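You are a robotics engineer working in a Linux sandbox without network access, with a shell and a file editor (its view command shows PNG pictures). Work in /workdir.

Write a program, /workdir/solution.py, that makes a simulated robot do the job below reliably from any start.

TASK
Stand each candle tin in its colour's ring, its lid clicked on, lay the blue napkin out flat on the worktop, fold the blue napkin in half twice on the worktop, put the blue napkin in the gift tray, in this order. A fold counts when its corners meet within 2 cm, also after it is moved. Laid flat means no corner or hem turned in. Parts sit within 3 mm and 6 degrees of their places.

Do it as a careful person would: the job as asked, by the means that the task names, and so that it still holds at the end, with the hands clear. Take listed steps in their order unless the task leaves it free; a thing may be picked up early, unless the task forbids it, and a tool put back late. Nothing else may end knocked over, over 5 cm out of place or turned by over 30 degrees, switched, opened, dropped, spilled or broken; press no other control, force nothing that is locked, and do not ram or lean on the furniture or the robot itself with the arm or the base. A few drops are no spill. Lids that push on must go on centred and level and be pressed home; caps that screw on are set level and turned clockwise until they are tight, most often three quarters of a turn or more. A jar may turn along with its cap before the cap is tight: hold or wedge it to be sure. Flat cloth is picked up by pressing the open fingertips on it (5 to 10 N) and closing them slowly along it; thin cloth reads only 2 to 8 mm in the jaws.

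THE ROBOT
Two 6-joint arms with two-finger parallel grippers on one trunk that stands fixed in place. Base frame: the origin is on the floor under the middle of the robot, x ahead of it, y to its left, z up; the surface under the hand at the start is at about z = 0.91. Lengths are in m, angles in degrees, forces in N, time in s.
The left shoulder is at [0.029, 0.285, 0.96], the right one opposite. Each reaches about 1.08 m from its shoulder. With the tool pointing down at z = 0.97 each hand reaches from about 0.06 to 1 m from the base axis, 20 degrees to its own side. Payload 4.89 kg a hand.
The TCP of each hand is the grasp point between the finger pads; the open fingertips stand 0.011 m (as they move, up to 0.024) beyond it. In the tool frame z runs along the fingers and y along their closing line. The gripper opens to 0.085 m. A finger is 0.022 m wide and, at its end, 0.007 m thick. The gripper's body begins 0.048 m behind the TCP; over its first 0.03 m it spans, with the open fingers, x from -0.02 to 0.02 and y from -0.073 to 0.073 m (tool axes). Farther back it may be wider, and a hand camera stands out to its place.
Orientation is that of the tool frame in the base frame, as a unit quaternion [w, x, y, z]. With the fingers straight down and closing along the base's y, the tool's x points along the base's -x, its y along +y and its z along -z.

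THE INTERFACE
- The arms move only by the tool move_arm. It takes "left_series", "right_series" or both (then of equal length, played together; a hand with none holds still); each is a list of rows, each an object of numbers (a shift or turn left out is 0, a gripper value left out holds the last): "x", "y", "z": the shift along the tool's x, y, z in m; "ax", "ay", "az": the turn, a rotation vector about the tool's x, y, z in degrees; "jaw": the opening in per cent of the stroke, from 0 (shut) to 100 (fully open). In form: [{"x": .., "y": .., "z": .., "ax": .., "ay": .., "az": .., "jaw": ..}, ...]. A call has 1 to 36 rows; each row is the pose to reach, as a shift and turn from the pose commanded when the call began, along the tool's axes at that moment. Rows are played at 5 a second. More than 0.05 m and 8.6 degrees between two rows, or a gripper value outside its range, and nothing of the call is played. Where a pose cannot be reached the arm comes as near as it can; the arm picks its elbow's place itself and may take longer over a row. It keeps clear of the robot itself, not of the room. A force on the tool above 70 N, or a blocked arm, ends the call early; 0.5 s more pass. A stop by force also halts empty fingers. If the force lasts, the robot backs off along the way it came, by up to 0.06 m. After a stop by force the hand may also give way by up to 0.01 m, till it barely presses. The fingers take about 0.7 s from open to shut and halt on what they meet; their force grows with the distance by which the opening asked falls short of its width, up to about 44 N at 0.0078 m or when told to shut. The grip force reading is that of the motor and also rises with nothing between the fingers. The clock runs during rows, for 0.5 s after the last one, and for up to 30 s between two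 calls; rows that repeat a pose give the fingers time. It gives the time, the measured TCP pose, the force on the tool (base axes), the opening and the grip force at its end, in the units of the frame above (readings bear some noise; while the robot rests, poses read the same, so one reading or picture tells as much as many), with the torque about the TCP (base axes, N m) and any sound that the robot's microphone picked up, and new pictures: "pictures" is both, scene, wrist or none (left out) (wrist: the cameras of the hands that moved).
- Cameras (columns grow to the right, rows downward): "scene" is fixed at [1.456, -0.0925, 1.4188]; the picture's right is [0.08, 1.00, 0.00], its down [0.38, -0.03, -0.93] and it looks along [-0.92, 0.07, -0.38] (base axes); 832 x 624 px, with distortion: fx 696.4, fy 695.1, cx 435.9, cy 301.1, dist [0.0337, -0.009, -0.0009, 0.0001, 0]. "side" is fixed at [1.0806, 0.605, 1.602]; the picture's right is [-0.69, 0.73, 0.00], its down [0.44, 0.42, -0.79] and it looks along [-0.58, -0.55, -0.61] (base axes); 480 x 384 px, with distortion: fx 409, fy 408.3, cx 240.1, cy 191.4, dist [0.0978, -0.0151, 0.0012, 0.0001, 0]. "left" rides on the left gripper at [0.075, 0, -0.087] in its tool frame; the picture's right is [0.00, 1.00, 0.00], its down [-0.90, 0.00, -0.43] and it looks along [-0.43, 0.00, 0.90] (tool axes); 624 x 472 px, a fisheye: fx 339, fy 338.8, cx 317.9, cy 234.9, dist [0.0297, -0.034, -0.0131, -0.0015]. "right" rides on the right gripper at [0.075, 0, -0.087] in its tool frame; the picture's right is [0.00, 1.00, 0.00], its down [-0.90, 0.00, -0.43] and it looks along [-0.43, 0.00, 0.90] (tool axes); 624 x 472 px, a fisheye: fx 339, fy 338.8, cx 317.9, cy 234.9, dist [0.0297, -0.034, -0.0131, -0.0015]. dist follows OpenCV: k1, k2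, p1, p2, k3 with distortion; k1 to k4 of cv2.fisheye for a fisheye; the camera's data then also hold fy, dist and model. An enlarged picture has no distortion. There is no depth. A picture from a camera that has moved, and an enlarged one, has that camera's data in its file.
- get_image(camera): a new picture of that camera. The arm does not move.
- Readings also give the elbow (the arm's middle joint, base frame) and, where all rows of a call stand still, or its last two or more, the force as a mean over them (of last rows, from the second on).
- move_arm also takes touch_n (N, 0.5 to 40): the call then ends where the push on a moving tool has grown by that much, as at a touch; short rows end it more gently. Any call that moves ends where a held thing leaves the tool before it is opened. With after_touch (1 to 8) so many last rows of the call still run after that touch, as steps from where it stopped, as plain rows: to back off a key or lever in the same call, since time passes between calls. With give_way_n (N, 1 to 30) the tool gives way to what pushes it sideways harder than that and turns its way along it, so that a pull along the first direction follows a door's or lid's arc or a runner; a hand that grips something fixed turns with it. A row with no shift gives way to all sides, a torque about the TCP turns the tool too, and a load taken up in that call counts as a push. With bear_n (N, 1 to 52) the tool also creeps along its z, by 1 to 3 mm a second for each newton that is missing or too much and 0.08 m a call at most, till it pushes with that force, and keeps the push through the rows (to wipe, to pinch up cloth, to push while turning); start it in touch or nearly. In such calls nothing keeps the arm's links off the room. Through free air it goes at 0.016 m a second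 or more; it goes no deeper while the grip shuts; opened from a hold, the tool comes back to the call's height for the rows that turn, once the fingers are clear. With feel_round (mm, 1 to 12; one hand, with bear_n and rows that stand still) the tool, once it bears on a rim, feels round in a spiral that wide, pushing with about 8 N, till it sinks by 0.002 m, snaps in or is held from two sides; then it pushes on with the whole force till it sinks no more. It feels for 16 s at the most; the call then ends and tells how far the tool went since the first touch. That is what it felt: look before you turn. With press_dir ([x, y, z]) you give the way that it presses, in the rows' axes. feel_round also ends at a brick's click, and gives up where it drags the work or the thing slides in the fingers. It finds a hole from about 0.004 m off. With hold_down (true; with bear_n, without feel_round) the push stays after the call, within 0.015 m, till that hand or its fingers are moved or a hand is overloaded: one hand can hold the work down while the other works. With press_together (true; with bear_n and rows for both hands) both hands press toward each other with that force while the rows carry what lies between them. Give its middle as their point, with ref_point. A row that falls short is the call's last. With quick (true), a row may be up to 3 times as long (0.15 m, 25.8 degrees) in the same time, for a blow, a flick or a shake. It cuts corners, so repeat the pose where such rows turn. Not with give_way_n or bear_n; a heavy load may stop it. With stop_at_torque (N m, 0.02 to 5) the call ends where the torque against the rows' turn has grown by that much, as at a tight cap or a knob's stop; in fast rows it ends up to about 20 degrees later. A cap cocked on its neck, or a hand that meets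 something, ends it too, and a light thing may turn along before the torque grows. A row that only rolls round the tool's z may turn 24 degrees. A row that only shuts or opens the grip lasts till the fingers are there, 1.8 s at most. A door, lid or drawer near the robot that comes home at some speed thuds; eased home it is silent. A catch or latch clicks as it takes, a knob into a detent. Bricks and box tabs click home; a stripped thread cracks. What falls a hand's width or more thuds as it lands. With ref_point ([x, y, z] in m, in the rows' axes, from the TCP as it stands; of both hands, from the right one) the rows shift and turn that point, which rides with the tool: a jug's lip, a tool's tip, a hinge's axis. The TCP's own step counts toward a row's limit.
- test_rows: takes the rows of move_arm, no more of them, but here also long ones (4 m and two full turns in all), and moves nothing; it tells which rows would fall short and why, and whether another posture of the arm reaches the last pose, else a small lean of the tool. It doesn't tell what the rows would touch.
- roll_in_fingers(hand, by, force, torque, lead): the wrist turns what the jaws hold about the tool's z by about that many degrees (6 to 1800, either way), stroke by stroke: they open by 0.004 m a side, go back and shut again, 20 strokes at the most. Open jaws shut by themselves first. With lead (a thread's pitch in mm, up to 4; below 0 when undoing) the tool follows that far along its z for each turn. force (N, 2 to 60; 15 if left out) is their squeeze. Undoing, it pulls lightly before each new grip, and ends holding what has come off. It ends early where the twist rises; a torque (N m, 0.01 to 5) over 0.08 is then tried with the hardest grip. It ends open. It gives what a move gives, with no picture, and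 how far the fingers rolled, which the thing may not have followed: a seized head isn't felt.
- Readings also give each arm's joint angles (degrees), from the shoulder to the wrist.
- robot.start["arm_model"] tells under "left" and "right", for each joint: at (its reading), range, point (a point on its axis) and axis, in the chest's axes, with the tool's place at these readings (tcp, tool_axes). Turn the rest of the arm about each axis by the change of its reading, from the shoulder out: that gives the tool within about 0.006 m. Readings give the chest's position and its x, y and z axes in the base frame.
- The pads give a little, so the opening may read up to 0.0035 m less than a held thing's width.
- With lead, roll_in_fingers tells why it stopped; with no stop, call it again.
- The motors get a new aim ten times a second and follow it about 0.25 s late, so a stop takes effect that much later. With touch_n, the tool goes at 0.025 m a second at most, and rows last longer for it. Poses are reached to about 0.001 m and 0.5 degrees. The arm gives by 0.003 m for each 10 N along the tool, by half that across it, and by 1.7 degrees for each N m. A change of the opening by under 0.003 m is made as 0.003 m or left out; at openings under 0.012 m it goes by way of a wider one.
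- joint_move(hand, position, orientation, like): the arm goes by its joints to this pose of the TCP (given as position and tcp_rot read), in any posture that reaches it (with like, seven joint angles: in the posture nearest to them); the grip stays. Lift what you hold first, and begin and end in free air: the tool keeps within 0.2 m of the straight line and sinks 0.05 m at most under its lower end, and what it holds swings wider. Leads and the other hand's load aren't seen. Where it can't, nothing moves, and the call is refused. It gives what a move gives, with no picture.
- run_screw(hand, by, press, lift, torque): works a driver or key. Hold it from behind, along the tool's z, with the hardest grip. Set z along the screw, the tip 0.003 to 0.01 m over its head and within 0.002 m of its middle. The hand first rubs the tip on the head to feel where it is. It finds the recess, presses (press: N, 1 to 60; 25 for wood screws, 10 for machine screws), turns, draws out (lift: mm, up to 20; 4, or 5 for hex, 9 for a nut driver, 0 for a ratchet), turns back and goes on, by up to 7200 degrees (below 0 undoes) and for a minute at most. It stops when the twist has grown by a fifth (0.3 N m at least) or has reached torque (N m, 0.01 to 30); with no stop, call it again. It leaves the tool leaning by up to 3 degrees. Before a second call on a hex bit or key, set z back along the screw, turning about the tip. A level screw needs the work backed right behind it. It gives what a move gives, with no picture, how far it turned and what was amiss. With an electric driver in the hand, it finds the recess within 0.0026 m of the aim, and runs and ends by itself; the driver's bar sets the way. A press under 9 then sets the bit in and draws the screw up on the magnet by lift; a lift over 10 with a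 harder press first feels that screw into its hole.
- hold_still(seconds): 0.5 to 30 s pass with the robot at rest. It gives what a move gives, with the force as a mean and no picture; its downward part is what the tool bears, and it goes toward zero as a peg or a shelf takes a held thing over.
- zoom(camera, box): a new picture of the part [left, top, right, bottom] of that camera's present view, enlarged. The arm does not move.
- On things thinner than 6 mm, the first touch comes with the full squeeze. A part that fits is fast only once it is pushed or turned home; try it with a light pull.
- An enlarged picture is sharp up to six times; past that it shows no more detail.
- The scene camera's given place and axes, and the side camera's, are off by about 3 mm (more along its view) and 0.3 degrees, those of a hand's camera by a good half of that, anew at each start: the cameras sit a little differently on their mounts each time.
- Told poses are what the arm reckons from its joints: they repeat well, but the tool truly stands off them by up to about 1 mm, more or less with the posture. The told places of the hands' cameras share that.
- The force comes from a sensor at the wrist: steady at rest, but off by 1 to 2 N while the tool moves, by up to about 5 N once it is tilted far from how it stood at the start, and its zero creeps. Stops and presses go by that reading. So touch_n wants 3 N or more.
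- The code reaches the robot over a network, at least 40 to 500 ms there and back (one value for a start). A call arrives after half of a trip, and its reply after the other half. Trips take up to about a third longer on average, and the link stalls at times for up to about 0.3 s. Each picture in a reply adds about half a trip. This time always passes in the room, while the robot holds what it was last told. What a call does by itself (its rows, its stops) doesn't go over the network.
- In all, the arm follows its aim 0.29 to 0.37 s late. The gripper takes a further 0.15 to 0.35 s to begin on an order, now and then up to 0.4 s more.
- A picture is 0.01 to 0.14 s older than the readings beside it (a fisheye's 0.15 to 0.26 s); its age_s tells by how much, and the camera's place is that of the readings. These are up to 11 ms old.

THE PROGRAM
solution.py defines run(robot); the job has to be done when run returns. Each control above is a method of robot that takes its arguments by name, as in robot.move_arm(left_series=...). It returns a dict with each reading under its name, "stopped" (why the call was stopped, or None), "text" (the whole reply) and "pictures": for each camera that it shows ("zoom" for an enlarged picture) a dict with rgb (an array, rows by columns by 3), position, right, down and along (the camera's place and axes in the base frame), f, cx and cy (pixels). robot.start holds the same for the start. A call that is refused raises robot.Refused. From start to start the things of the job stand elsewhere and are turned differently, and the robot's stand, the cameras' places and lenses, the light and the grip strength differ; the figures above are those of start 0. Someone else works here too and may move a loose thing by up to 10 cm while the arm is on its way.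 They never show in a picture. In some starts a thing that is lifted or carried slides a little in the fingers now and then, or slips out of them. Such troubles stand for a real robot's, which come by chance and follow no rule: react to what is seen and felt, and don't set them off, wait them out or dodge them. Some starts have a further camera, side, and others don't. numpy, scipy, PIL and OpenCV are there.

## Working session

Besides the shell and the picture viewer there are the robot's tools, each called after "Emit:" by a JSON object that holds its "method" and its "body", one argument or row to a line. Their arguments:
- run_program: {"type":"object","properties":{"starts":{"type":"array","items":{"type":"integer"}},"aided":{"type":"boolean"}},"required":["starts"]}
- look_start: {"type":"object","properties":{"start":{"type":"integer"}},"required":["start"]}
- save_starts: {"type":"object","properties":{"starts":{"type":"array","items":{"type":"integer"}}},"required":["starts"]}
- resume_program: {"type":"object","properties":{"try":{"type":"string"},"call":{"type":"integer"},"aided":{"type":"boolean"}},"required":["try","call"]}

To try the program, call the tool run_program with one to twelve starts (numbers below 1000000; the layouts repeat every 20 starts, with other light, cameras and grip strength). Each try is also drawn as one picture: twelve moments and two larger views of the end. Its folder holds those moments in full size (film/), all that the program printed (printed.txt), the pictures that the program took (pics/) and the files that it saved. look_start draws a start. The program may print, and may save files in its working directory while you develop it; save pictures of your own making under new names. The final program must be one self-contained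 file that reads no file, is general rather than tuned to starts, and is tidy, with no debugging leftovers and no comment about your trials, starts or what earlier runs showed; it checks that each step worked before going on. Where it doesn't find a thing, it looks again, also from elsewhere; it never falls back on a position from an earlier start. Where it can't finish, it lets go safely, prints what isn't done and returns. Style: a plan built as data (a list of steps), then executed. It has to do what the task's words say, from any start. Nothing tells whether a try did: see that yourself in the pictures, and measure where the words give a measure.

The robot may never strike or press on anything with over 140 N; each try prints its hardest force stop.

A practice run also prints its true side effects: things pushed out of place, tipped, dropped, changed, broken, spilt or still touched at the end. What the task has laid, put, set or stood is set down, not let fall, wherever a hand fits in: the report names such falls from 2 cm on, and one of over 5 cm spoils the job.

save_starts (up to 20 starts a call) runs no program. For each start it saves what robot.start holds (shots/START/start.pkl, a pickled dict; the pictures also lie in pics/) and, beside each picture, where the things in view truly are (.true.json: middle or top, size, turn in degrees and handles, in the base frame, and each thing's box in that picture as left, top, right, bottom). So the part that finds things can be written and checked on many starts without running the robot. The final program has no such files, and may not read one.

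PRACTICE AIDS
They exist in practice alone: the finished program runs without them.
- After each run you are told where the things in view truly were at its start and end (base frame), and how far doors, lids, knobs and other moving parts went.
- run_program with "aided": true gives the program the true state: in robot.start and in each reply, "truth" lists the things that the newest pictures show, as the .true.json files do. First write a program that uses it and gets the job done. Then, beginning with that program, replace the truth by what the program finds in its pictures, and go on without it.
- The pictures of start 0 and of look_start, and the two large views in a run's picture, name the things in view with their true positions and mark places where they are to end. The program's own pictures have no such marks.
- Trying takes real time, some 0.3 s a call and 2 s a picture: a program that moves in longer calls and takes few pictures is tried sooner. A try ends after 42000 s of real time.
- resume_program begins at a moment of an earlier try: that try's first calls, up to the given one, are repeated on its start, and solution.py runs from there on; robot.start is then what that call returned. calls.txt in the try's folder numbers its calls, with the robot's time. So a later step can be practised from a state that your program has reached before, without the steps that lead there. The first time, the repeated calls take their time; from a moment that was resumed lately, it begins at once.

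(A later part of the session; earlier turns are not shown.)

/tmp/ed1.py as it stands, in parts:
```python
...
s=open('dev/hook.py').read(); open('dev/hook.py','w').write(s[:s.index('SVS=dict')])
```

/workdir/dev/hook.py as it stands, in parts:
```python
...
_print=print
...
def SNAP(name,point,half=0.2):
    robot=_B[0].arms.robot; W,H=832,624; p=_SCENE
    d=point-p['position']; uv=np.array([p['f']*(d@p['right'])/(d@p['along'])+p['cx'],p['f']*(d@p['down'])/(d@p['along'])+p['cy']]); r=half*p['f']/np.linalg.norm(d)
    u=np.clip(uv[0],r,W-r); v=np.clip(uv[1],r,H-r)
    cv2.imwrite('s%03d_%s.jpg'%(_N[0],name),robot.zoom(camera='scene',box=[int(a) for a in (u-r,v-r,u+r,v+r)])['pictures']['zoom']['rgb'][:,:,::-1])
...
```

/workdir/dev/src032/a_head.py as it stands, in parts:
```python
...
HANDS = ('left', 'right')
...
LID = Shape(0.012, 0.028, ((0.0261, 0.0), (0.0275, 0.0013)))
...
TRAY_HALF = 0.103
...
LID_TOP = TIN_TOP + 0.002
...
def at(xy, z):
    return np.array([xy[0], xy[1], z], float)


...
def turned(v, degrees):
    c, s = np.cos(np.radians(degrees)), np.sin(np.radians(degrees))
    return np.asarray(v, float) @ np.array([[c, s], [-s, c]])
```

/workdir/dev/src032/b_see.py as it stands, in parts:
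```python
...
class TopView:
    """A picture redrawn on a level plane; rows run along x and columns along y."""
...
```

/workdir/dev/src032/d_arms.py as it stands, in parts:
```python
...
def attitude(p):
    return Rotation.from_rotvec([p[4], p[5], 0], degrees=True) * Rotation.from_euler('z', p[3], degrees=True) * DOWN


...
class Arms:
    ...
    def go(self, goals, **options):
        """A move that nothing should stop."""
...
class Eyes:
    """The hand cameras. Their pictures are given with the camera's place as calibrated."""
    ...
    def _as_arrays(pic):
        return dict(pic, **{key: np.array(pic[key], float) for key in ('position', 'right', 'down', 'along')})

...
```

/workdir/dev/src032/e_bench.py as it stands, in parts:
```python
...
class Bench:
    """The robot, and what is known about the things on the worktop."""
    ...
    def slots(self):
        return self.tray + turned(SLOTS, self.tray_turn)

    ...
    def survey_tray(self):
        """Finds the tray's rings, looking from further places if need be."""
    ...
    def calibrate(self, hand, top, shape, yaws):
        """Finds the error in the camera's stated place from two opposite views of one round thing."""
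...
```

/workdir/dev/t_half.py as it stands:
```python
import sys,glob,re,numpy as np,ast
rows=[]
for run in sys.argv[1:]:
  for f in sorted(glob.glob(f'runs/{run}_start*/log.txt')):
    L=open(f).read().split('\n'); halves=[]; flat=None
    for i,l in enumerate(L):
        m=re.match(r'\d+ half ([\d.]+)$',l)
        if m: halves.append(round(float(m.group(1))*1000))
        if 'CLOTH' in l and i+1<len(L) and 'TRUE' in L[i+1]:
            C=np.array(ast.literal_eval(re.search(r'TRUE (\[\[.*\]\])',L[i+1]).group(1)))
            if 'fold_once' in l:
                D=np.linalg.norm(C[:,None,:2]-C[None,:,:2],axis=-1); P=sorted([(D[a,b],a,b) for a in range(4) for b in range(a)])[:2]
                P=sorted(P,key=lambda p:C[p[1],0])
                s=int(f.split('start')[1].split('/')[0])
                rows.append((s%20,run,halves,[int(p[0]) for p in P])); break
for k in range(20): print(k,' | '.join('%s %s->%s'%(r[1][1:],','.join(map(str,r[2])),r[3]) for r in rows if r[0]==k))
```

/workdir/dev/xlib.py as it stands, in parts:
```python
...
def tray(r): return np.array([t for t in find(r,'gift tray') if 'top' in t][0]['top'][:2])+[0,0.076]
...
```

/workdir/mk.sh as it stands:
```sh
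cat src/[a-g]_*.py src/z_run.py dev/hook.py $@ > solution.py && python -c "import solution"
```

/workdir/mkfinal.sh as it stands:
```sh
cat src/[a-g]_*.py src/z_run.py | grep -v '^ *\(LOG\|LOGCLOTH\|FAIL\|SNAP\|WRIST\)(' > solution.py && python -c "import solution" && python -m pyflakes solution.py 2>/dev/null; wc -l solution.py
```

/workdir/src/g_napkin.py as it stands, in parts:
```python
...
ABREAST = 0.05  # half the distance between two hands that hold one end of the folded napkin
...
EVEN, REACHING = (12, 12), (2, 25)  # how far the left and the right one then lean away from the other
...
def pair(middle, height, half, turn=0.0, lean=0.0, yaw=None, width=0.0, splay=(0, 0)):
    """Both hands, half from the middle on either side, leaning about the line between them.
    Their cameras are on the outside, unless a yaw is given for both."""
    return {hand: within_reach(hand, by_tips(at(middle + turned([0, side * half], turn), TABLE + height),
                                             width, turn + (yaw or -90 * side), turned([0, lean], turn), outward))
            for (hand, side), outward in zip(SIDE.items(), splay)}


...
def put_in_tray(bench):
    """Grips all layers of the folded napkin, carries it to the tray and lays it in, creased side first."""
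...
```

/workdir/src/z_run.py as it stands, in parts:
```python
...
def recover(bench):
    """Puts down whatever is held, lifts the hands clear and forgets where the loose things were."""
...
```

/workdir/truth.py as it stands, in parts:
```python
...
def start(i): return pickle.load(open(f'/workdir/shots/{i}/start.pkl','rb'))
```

```bash
cd /workdir && python dev/t_half.py 014 018 019 020 021 022 024 027; cat > dev/lib2.py <<'E'
import cv2,numpy as np,pickle,re,glob,sys,json
LOG=lambda *a:None
exec(''.join(open(f'/workdir/src/{n}.py').read() for n in ('a_head','b_see','c_find','d_arms')))
def load(run,n):
    if isinstance(n,int):
        p=pickle.load(open(f'/workdir/runs/{run}/q%03d.pkl'%n,'rb')); p['rgb']=cv2.imdecode(p['png'],1); return p
    f=f'/workdir/runs/{run}/pics/{n}'; p=json.load(open(f+'.json')); p['rgb']=cv2.imread(f+'.png')[:,:,::-1].copy()
    return Eyes._as_arrays(p)
def top(p,xy,half,size,z=.912,gamma=.8):
    v=TopView(p,np.array(xy),half,z,2*half/(size-1)); return np.ascontiguousarray((255*(v.rgb[::-1,::-1,::-1]/255)**gamma).astype(np.uint8))[:size,:size]
def sheet(T,cols):
    while len(T)%cols: T.append(T[0]*0)
    cv2.imwrite('/workdir/v/t.jpg',np.vstack([np.hstack(T[i:i+cols]) for i in range(0,len(T),cols)]))
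E
python - <<'E'
exec(open('/workdir/dev/lib2.py').read())
T=[]
for run,ns in (('032_start1027',('267_left','281_left','290_left','305_left')),('027_start287',(48,49,50,51))):
    for n,xy in zip(ns,((.6,.02),(.58,.07),(.62,.07),(.59,.06))): T.append(top(load(run,n),xy,.18,320))
sheet(T,4)
E
```

```text
0 14 132,135->[6, 3] | 18 132->[7, 3] | 19 122->[4, 3] | 20 130->[9, 13] | 27 131->[5, 3]
1 21 127->[4, 4]
2 14 131,135->[8, 4] | 18 131->[1, 5] | 20 129->[2, 4] | 27 125->[2, 4]
3 14 128,135->[9, 5] | 18 128->[5, 3] | 19 129->[5, 4] | 20 127->[6, 4] | 27 130->[8, 5]
4 21 130->[4, 5]
5 14 131,135->[8, 11] | 18 131->[7, 4] | 19 131->[7, 5] | 27 130->[5, 3]
6 21 114,134->[8, 2]
7 14 121,134->[5, 3] | 18 106->[6, 5] | 20 121->[11, 6] | 27 113->[4, 26]
8 14 128,134->[5, 5] | 18 130->[5, 3] | 19 130->[3, 6] | 21 128->[8, 5]
9 14 128,134->[10, 5] | 19 129->[6, 5] | 27 129->[5, 3]
10 21 125->[21, 5] | 27 125->[2, 5]
11 14 128,133->[8, 10] | 18 129->[7, 4] | 19 126->[5, 4] | 27 130->[9, 3]
12 21 120->[5, 4]
13 14 126,133,137->[27, 41] | 19 127,133->[10, 26] | 20 124->[3, 2] | 27 125->[3, 4]
14 21 124->[4, 12] | 27 123,131->[4, 5]
15 
16 21 121->[10, 4]
17 21 123->[6, 16]
18 21 129->[10, 2]
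19 14 129,134->[7, 7] | 18 129->[1, 5] | 19 130->[1, 3] | 27 130->[7, 3]
```

View /workdir/v/t.jpg

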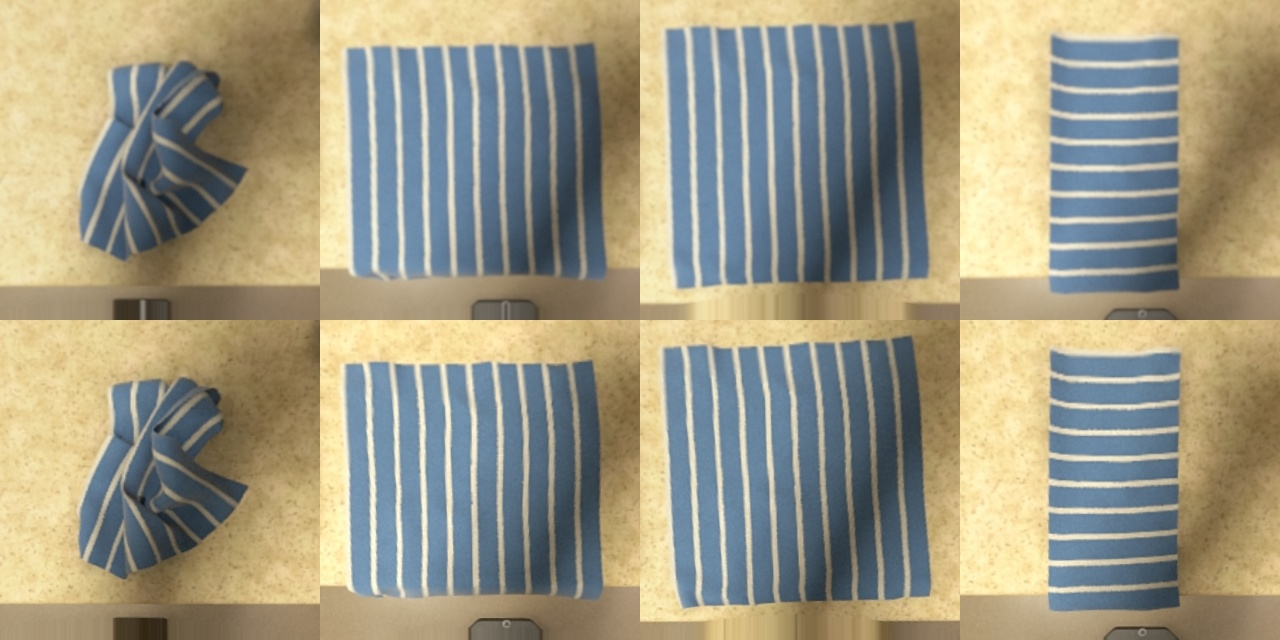

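```bash
cd /workdir && grep -n "get_image" runs/032_start1027/calls.txt | tail -8; grep -n "get_image" runs/027_start287/calls.txt | tail -8; cat > dev/res.py <<'E'

# resume harness: rebuild the bench after the tins are done
def resumed(robot):
    robot.start['pictures']={h:robot.get_image(camera=h)['pictures'][h] for h in HANDS}
    robot.start.update({k:v for k,v in robot.hold_still(seconds=.5).items() if k!='pictures'})
    global _SCENE
    _SCENE=Eyes._as_arrays(robot.get_image(camera='scene')['pictures']['scene'])
    b=Bench(robot); b.filled=[True]*4; b.survey_tray()
    b.calibrate('left',at(b.slots()[0],LID_TOP),LID,(-90,90)); b.survey_tray()
    b.middle=b.tray[1]-.47; beyond=np.array([b.tray[0]-TRAY_HALF,b.middle+.25])
    b.edge=round((b.tray[0]-.148-.007)/.05)*.05+.007; LOG('edge',b.edge,b.eyes.error)
    return b
def TRUE(b,tag,cam='scene'):
    r=b.arms.robot.get_image(camera=cam); n=[t for t in r.get('truth',[]) if t['name']=='blue napkin']
    if n: LOG('AT',tag,np.round(np.array(n[0]['own_corners'])*1000).astype(int).tolist())
E
cat > dev/r1.py <<'E'
def run(robot):
    b=resumed(robot); TRUE(b,'start')
    try: put_in_tray(b)
    except Trouble as t: LOG('trouble',t); TRUE(b,'trouble'); SNAP('x',np.array([b.edge,b.arms.aim['left'][1]-.05,1.0]),.4); recover(b); TRUE(b,'recovered')
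    _print(open('log.txt').read()[-2500:])
E
./mk.sh dev/res.py dev/r1.py
```

```text
227:227 394.1 s get_image
240:240 431.2 s get_image
248:248 445.3 s get_image
262:262 485.9 s get_image
271:271 513.3 s get_image
277:277 527.5 s get_image
279:279 530.7 s get_image
291:291 571.5 s get_image
215:215 471.9 s get_image
228:228 508.3 s get_image
236:236 525.0 s get_image
250:250 575.0 s get_image
259:259 605.7 s get_image
265:265 621.1 s get_image
267:267 625.2 s get_image
279:279 671.0 s get_image
```

Emit:
{"method": "resume_program", "body": {
  "try": "032_start1031",
  "call": 296,
  "aided": true
}}

```text
start 1031: the program ran to its end; ended at 696 s after 30 calls; force stops 0; side effects: none; picture: runs/033_start1031/film.png
truly, at the start (base frame, m): candle tin middle [0.468, -0.319, 0.927], turned 105.0 degrees; candle tin middle [0.428, -0.458, 0.927], turned 81.0 degrees; candle tin middle [0.65, -0.268, 0.927], turned -97.0 degrees; candle tin middle [0.585, -0.436, 0.927], turned 41.0 degrees; tin lid middle [0.422, -0.549, 0.916], turned -92.0 degrees; tin lid middle [0.459, -0.627, 0.916], turned -83.0 degrees; tin lid middle [0.575, -0.546, 0.916], turned -88.0 degrees; tin lid middle [0.578, -0.624, 0.916], turned 165.0 degrees; blue napkin middle [0.518, -0.104, 0.927], its own corners [[0.544, -0.044, 0.911], [0.589, -0.129, 0.911], [0.486, -0.196, 0.911], [0.417, 0.0, 0.911]], 35% lying open; worktop top [0.75, -0.03, 0.91], turned -90.0 degrees; gift tray top [0.505, 0.214, 0.914], turned -90.0 degrees; scallop shell middle [0.676, 0.166, 0.919], turned -134.0 degrees; whelk shell middle [0.66, 0.222, 0.923], turned 64.0 degrees; gift tray middle [0.505, 0.29, 0.922], turned -90.0 degrees; whelk shell middle [0.735, 0.175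, 0.926], turned 69.0 degrees; cockle shell middle [0.66, 0.272, 0.921], turned -74.0 degrees
truly, at the end (base frame, m): candle tin middle [0.553, 0.424, 0.932], turned 104.0 degrees; candle tin middle [0.553, 0.352, 0.932], turned 79.0 degrees; candle tin middle [0.459, 0.423, 0.932], turned -98.0 degrees; candle tin middle [0.459, 0.352, 0.932], turned 37.0 degrees; tin lid middle [0.459, 0.423, 0.945], turned -79.0 degrees; tin lid middle [0.553, 0.352, 0.945], turned -83.0 degrees; tin lid middle [0.553, 0.424, 0.945], turned -37.0 degrees; tin lid middle [0.459, 0.352, 0.945], turned 166.0 degrees; blue napkin middle [0.412, -0.036, 0.913], its own corners [[0.338, -0.105, 0.907], [0.357, -0.11, 0.917], [0.344, -0.108, 0.913], [0.349, -0.107, 0.911]], 26% lying open; worktop top [0.75, -0.03, 0.91], turned -90.0 degrees; gift tray top [0.506, 0.215, 0.914], turned -90.0 degrees; gift tray middle [0.506, 0.291, 0.922], turned -90.0 degrees; scallop shell middle [0.676, 0.167, 0.919], turned -134.0 degrees; whelk shell middle [0.661, 0.222, 0.923], turned 64.0 degrees; cockle shell middle [0.66, 0.272, 0.921], turned -74.0 degrees
truly, parts that move: kitchen scale tare button slides from 0 (shut) to 2 (open) mm: -0 at the start, -0 to -0 on the way, -0 at the end; top linen drawer unit drawer slides from 0 (shut) to 475 (open) mm: -0 at the start, -0 to -0 on the way, -0 at the end
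653   fit q2 lid [0.4594 0.3517 0.9485] [ 1.4  0.7 -2.5] 0.0 0.71
660   fit q3 lid [0.4587 0.3529 0.9486] [ 0.7  1.9 -2.4] 0.0 0.69
665 edge 0.35700000000000004 {'left': array([ 0.00059402, -0.00034952, -0.00245287]), 'right': array([0., 0., 0.])}
665 AT start [[338, -105, 907], [357, -110, 917], [344, -108, 913], [349, -107, 911]]
670 CLOTH q5 ['put_in_tray'] sides [141 140 142 139] bulge 3 area 0.238 turn 2 blunt 2 [[343, 34], [343, -107], [483, -104], [481, 38]]
670   TRUE [[338, -105, 907], [357, -110, 917], [344, -108, 913], [349, -107, 911]] open 0.26 top 0.932 d [ 5  9 10 12 14 22]
674 CLOTH q6 ['put_in_tray'] sides [142 145 143 139] bulge 3 area 0.238 turn 2 blunt 3 [[344, 33], [342, -108], [487, -105], [483, 38]]
674   TRUE [[338, -105, 907], [357, -110, 917], [344, -108, 913], [349, -107, 911]] open 0.26 top 0.932 d [ 5  9 10 12 14 22]
678 near end [0.0127 0.0147] True
687   SHORT left [ 3.3300e-01  1.3000e-02  9.1000e-01 -9.1155e+01 -2.4180e+00 -5.9971e+01] [-0.022  0.001  0.033 -0.061 -0.084  0.09 ] [-0.3  2.5  1.7]
687   SHORT right [ 3.35000e-01 -9.50000e-02  9.09000e-01  1.04588e+02  2.98930e+01
 -5.55170e+01] [-0.023 -0.     0.05   0.086 -0.142  0.1  ] [-2.   2.5 -1.4]
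687 trouble the arm did not get there
687 AT trouble [[338, -105, 907], [357, -110, 917], [344, -108, 913], [349, -107, 911]]
695 AT recovered [[338, -105, 907], [357, -110, 917], [344, -108, 913], [349, -107, 911]]
```

```bash
cd /workdir; grep -n -A8 "def rows_of" dev/k2.py dev/k1.py | head -14; cat > dev/r1.py <<'E'
def rows_of(arms,h,ps):
    back=attitude(arms.aim[h]).inv()
    return [dict(zip(('x','y','z','ax','ay','az'),map(float,[*back.apply(p[:3]-arms.aim[h][:3]),*(back*attitude(p)).as_rotvec(degrees=True)]))) for p in ps]
def run(robot):
    robot.start['pictures']={h:robot.get_image(camera=h)['pictures'][h] for h in HANDS}
    robot.start.update({k:v for k,v in robot.hold_still(seconds=.5).items() if k!='pictures'})
    b=Bench(robot); arms=b.arms; e=.356
    arms.go(pair([e+.05,-.04],.16,.17,lean=-20))
    for y,splay,lean in [(y,REACHING,-60) for y in (-.1,-.04,0,.05)]+[(-.04,s,l) for s,l in ((EVEN,-60),((2,20),-60),((6,19),-60),(REACHING,-55),(REACHING,-50))]+[(-.1,EVEN,-60)]:
        def lt(run,z,w):
            m=np.array([run,z])+turned([w/2,0],-lean); return pair([e+m[0],y],m[1],ABREAST,lean=lean,width=w,splay=splay)
        st=[pair([e+.05,y],.16,ABREAST,lean=-20,width=.06,splay=splay),lt(-.045,.03,.06),lt(-.042,-.036,.06),lt(-.022,-.036,.06),lt(-.008,-.036,.06),lt(-.008,-.008,.03)]
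        t=robot.test_rows(**{h+'_series':rows_of(arms,h,[s[h] for s in st]) for h in HANDS})['text']
        _print(y,splay,lean,t.replace('\n',' | ')[:330])
E
./mk.sh dev/r1.py
```

```text
dev/k2.py:2:def rows_of(arms, hand, poses):
dev/k2.py-3-    back = attitude(arms.aim[hand]).inv()
dev/k2.py-4-    return [dict(zip(('x','y','z','ax','ay','az'), map(float,[*back.apply(p[:3]-arms.aim[hand][:3]), *(back*attitude(p)).as_rotvec(degrees=True)]))) for p in poses]
dev/k2.py-5-def run(robot):
dev/k2.py-6-    arms=Arms(robot); out=open('log.txt','w')
dev/k2.py-7-    for k,st in REC.items():
dev/k2.py-8-        try: t=robot.test_rows(**{h+'_series':rows_of(arms,h,[np.array(s[h]) for s in st]) for h in HANDS})['text']
dev/k2.py-9-        except Exception as e: t=str(e)
dev/k2.py-10-        if 'every row' not in t:
--
dev/k1.py:7:def rows_of(arms, hand, poses):
dev/k1.py-8-    back = attitude(arms.aim[hand]).inv()
dev/k1.py-9-    return [dict(zip(('x','y','z','ax','ay','az'), map(float,[*back.apply(p[:3]-arms.aim[hand][:3]), *(back*attitude(p)).as_rotvec(degrees=True)]))) for p in poses]
dev/k1.py-10-def two(x,y,z,half,lean,splay):
```

Emit:
{"method": "resume_program", "body": {
  "try": "032_start1031",
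  "call": 296
}}

```text
start 1031: the program ran to its end; ended at 651 s after 14 calls; force stops 0; side effects: none; picture: runs/034_start1031/film.png
truly, at the start (base frame, m): candle tin middle [0.468, -0.319, 0.927], turned 105.0 degrees; candle tin middle [0.428, -0.458, 0.927], turned 81.0 degrees; candle tin middle [0.65, -0.268, 0.927], turned -97.0 degrees; candle tin middle [0.585, -0.436, 0.927], turned 41.0 degrees; tin lid middle [0.422, -0.549, 0.916], turned -92.0 degrees; tin lid middle [0.459, -0.627, 0.916], turned -83.0 degrees; tin lid middle [0.575, -0.546, 0.916], turned -88.0 degrees; tin lid middle [0.578, -0.624, 0.916], turned 165.0 degrees; blue napkin middle [0.518, -0.104, 0.927], its own corners [[0.544, -0.044, 0.911], [0.589, -0.129, 0.911], [0.486, -0.196, 0.911], [0.417, 0.0, 0.911]], 35% lying open; worktop top [0.75, -0.03, 0.91], turned -90.0 degrees; gift tray top [0.505, 0.214, 0.914], turned -90.0 degrees; scallop shell middle [0.676, 0.166, 0.919], turned -134.0 degrees; whelk shell middle [0.66, 0.222, 0.923], turned 64.0 degrees; gift tray middle [0.505, 0.29, 0.922], turned -90.0 degrees; whelk shell middle [0.735, 0.175, 0.926], turned 69.0 degrees; cockle shell middle [0.66, 0.272, 0.921], turned -74.0 degrees
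truly, at the end (base frame, m): candle tin middle [0.553, 0.424, 0.932], turned 104.0 degrees; candle tin middle [0.553, 0.352, 0.932], turned 79.0 degrees; candle tin middle [0.459, 0.423, 0.932], turned -98.0 degrees; candle tin middle [0.459, 0.352, 0.932], turned 37.0 degrees; tin lid middle [0.459, 0.423, 0.945], turned -79.0 degrees; tin lid middle [0.553, 0.352, 0.945], turned -83.0 degrees; tin lid middle [0.553, 0.424, 0.945], turned -37.0 degrees; tin lid middle [0.459, 0.352, 0.945], turned 166.0 degrees; blue napkin middle [0.412, -0.036, 0.913], its own corners [[0.338, -0.105, 0.907], [0.357, -0.11, 0.917], [0.344, -0.108, 0.913], [0.349, -0.107, 0.911]], 26% lying open; worktop top [0.75, -0.03, 0.91], turned -90.0 degrees; gift tray top [0.506, 0.215, 0.914], turned -90.0 degrees; gift tray middle [0.506, 0.291, 0.922], turned -90.0 degrees; whelk shell middle [0.661, 0.222, 0.923], turned 64.0 degrees; scallop shell middle [0.676, 0.167, 0.919], turned -134.0 degrees; cockle shell middle [0.66, 0.272, 0.921], turned -74.0 degrees; whelk shell middle [0.735, 0.175, 0.926], turned 69.0 degrees
truly, parts that move: top linen drawer unit drawer slides from 0 (shut) to 475 (open) mm: -0 at the start, -0 to -0 on the way, -0 at the end
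-0.1 (2, 25) -60 right hand would fall short: row 2, 3, 4, 5, 6 (row 2: the arm would meet the robot's body; short by 0.049 m and 14.0 degrees; another posture of the arm reaches the last pose)
-0.04 (2, 25) -60 right hand would fall short: row 3, 4 (row 3: the arm would meet the robot's body; short by 0.061 m and 0.0 degrees; another posture of the arm reaches the last pose)
0 (2, 25) -60 every row is in reach
0.05 (2, 25) -60 every row is in reach
-0.04 (12, 12) -60 every row is in reach
-0.04 (2, 20) -60 every row is in reach
-0.04 (6, 19) -60 every row is in reach
-0.04 (2, 25) -55 right hand would fall short: row 3 (row 3: the arm would meet the robot's body; short by 0.059 m and 0.0 degrees; another posture of the arm reaches the last pose)
-0.04 (2, 25) -50 right hand would fall short: row 3, 4 (row 3: the arm would meet the robot's body; short by 0.048 m and 0.0 degrees; another posture of the arm reaches the last pose)
-0.1 (12, 12) -60 right hand would fall short: row 2, 3, 4, 5, 6 (row 2: the arm would meet the robot's body; short by 0.02 m and 6.0 degrees; no clear posture reaches the last pose from here; it does with the tool turned by [3.0, -15.0, -2.0] degrees about the base axes)
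```

```bash
cd /workdir && ./mkfinal.sh && diff solution.py dev/final_032.py.txt && echo same; wc -l src/*.py
```

```text
1489 solution.py
same
   62 src/a_head.py
  101 src/b_see.py
  246 src/c_find.py
  212 src/d_arms.py
  145 src/e_bench.py
  264 src/f_tins.py
  426 src/g_napkin.py
   54 src/z_run.py
 1510 total
```

```bash
cd /workdir && ls; ls dev | head -150; cat mk.sh mkfinal.sh; cat dev/res.py dev/naponly.py
```

```text
dev
geo.py
grid.py
mk.sh
mkfinal.sh
nap.sh
nap1.sh
pics
pk.py
rows.py
runs
seq.py
sheet.py
shots
solution.py
src
start0
tip.sh
truth.py
v
corners.py
e1.py
e11.py
e12.py
e2.py
e3.py
e4.py
e5.py
e6.py
e7.py
e8.py
e9.py
e_v2.py.txt
ed.py
end032.txt
f_v1.py.txt
f_v2.py.txt
fake.py
final_028.py.txt
final_032.py.txt
g_v2.py.txt
g_v3.py.txt
g_v4.py.txt
g_v5.py.txt
hook.py
k1.py
k2.py
lib.py
lib2.py
naponly.py
naprec.py
prof.py
r1.py
res.py
src028
src032
sv.py
t_corner.py
t_curl.py
t_det.py
t_det2.py
t_ear.py
t_end.py
t_fit.py
t_fold1.py
t_fold2.py
t_half.py
t_len.py
t_len2.py
t_mask.py
t_path.py
t_reach.py
t_slide.py
t_span.py
t_tip.py
t_tip2.py
t_tip3.py
t_tip4.py
xlib.py
cat src/[a-g]_*.py src/z_run.py dev/hook.py $@ > solution.py && python -c "import solution"
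cat src/[a-g]_*.py src/z_run.py | grep -v '^ *\(LOG\|LOGCLOTH\|FAIL\|SNAP\|WRIST\)(' > solution.py && python -c "import solution" && python -m pyflakes solution.py 2>/dev/null; wc -l solution.py

# resume harness: rebuild the bench after the tins are done
def resumed(robot):
    robot.start['pictures']={h:robot.get_image(camera=h)['pictures'][h] for h in HANDS}
    robot.start.update({k:v for k,v in robot.hold_still(seconds=.5).items() if k!='pictures'})
    global _SCENE
    _SCENE=Eyes._as_arrays(robot.get_image(camera='scene')['pictures']['scene'])
    b=Bench(robot); b.filled=[True]*4; b.survey_tray()
    b.calibrate('left',at(b.slots()[0],LID_TOP),LID,(-90,90)); b.survey_tray()
    b.middle=b.tray[1]-.47; beyond=np.array([b.tray[0]-TRAY_HALF,b.middle+.25])
    b.edge=round((b.tray[0]-.148-.007)/.05)*.05+.007; LOG('edge',b.edge,b.eyes.error)
    return b
def TRUE(b,tag,cam='scene'):
    r=b.arms.robot.get_image(camera=cam); n=[t for t in r.get('truth',[]) if t['name']=='blue napkin']
    if n: LOG('AT',tag,np.round(np.array(n[0]['own_corners'])*1000).astype(int).tolist())

LAY_FLAT=LAY_FLAT._replace(tries=3)
PLAN=PLAN[:2]+[LAY_FLAT]+[s._replace(tries=2) for s in PLAN[-3:]]
_rec=recover
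def recover(b):
    _rec(b)
    if isinstance(__import__('sys').exc_info()[1],Rumpled): PLAN[:]=[s._replace(tries=0) for s in PLAN]; globals()['LAY_FLAT']=PLAN[2]

KEYS={0:(.613,.075),1:(.651,.013),2:(.568,-.054),3:(.674,.08),4:(.761,.003),5:(.721,-.024),6:(.716,-.011),7:(.624,.022),8:(.727,.007),9:(.621,-.003),10:(.56,.049),11:(.518,-.104),12:(.707,-.093),13:(.601,-.052),14:(.594,-.102),15:(.684,-.038),16:(.621,.135),17:(.576,.012),18:(.61,.111),19:(.697,-.095)}
_run3=run
def run(robot):
    c=np.array([t for t in robot.start['truth'] if t['name']=='blue napkin'][0]['centre'][:2]); k=min(KEYS,key=lambda k:np.linalg.norm(c-KEYS[k]))
    V.update(off={0:0,2:0,8:0,3:.02,5:.02,9:.02,11:.02}.get(k,.035)); _run3(robot); LOG(V)
```

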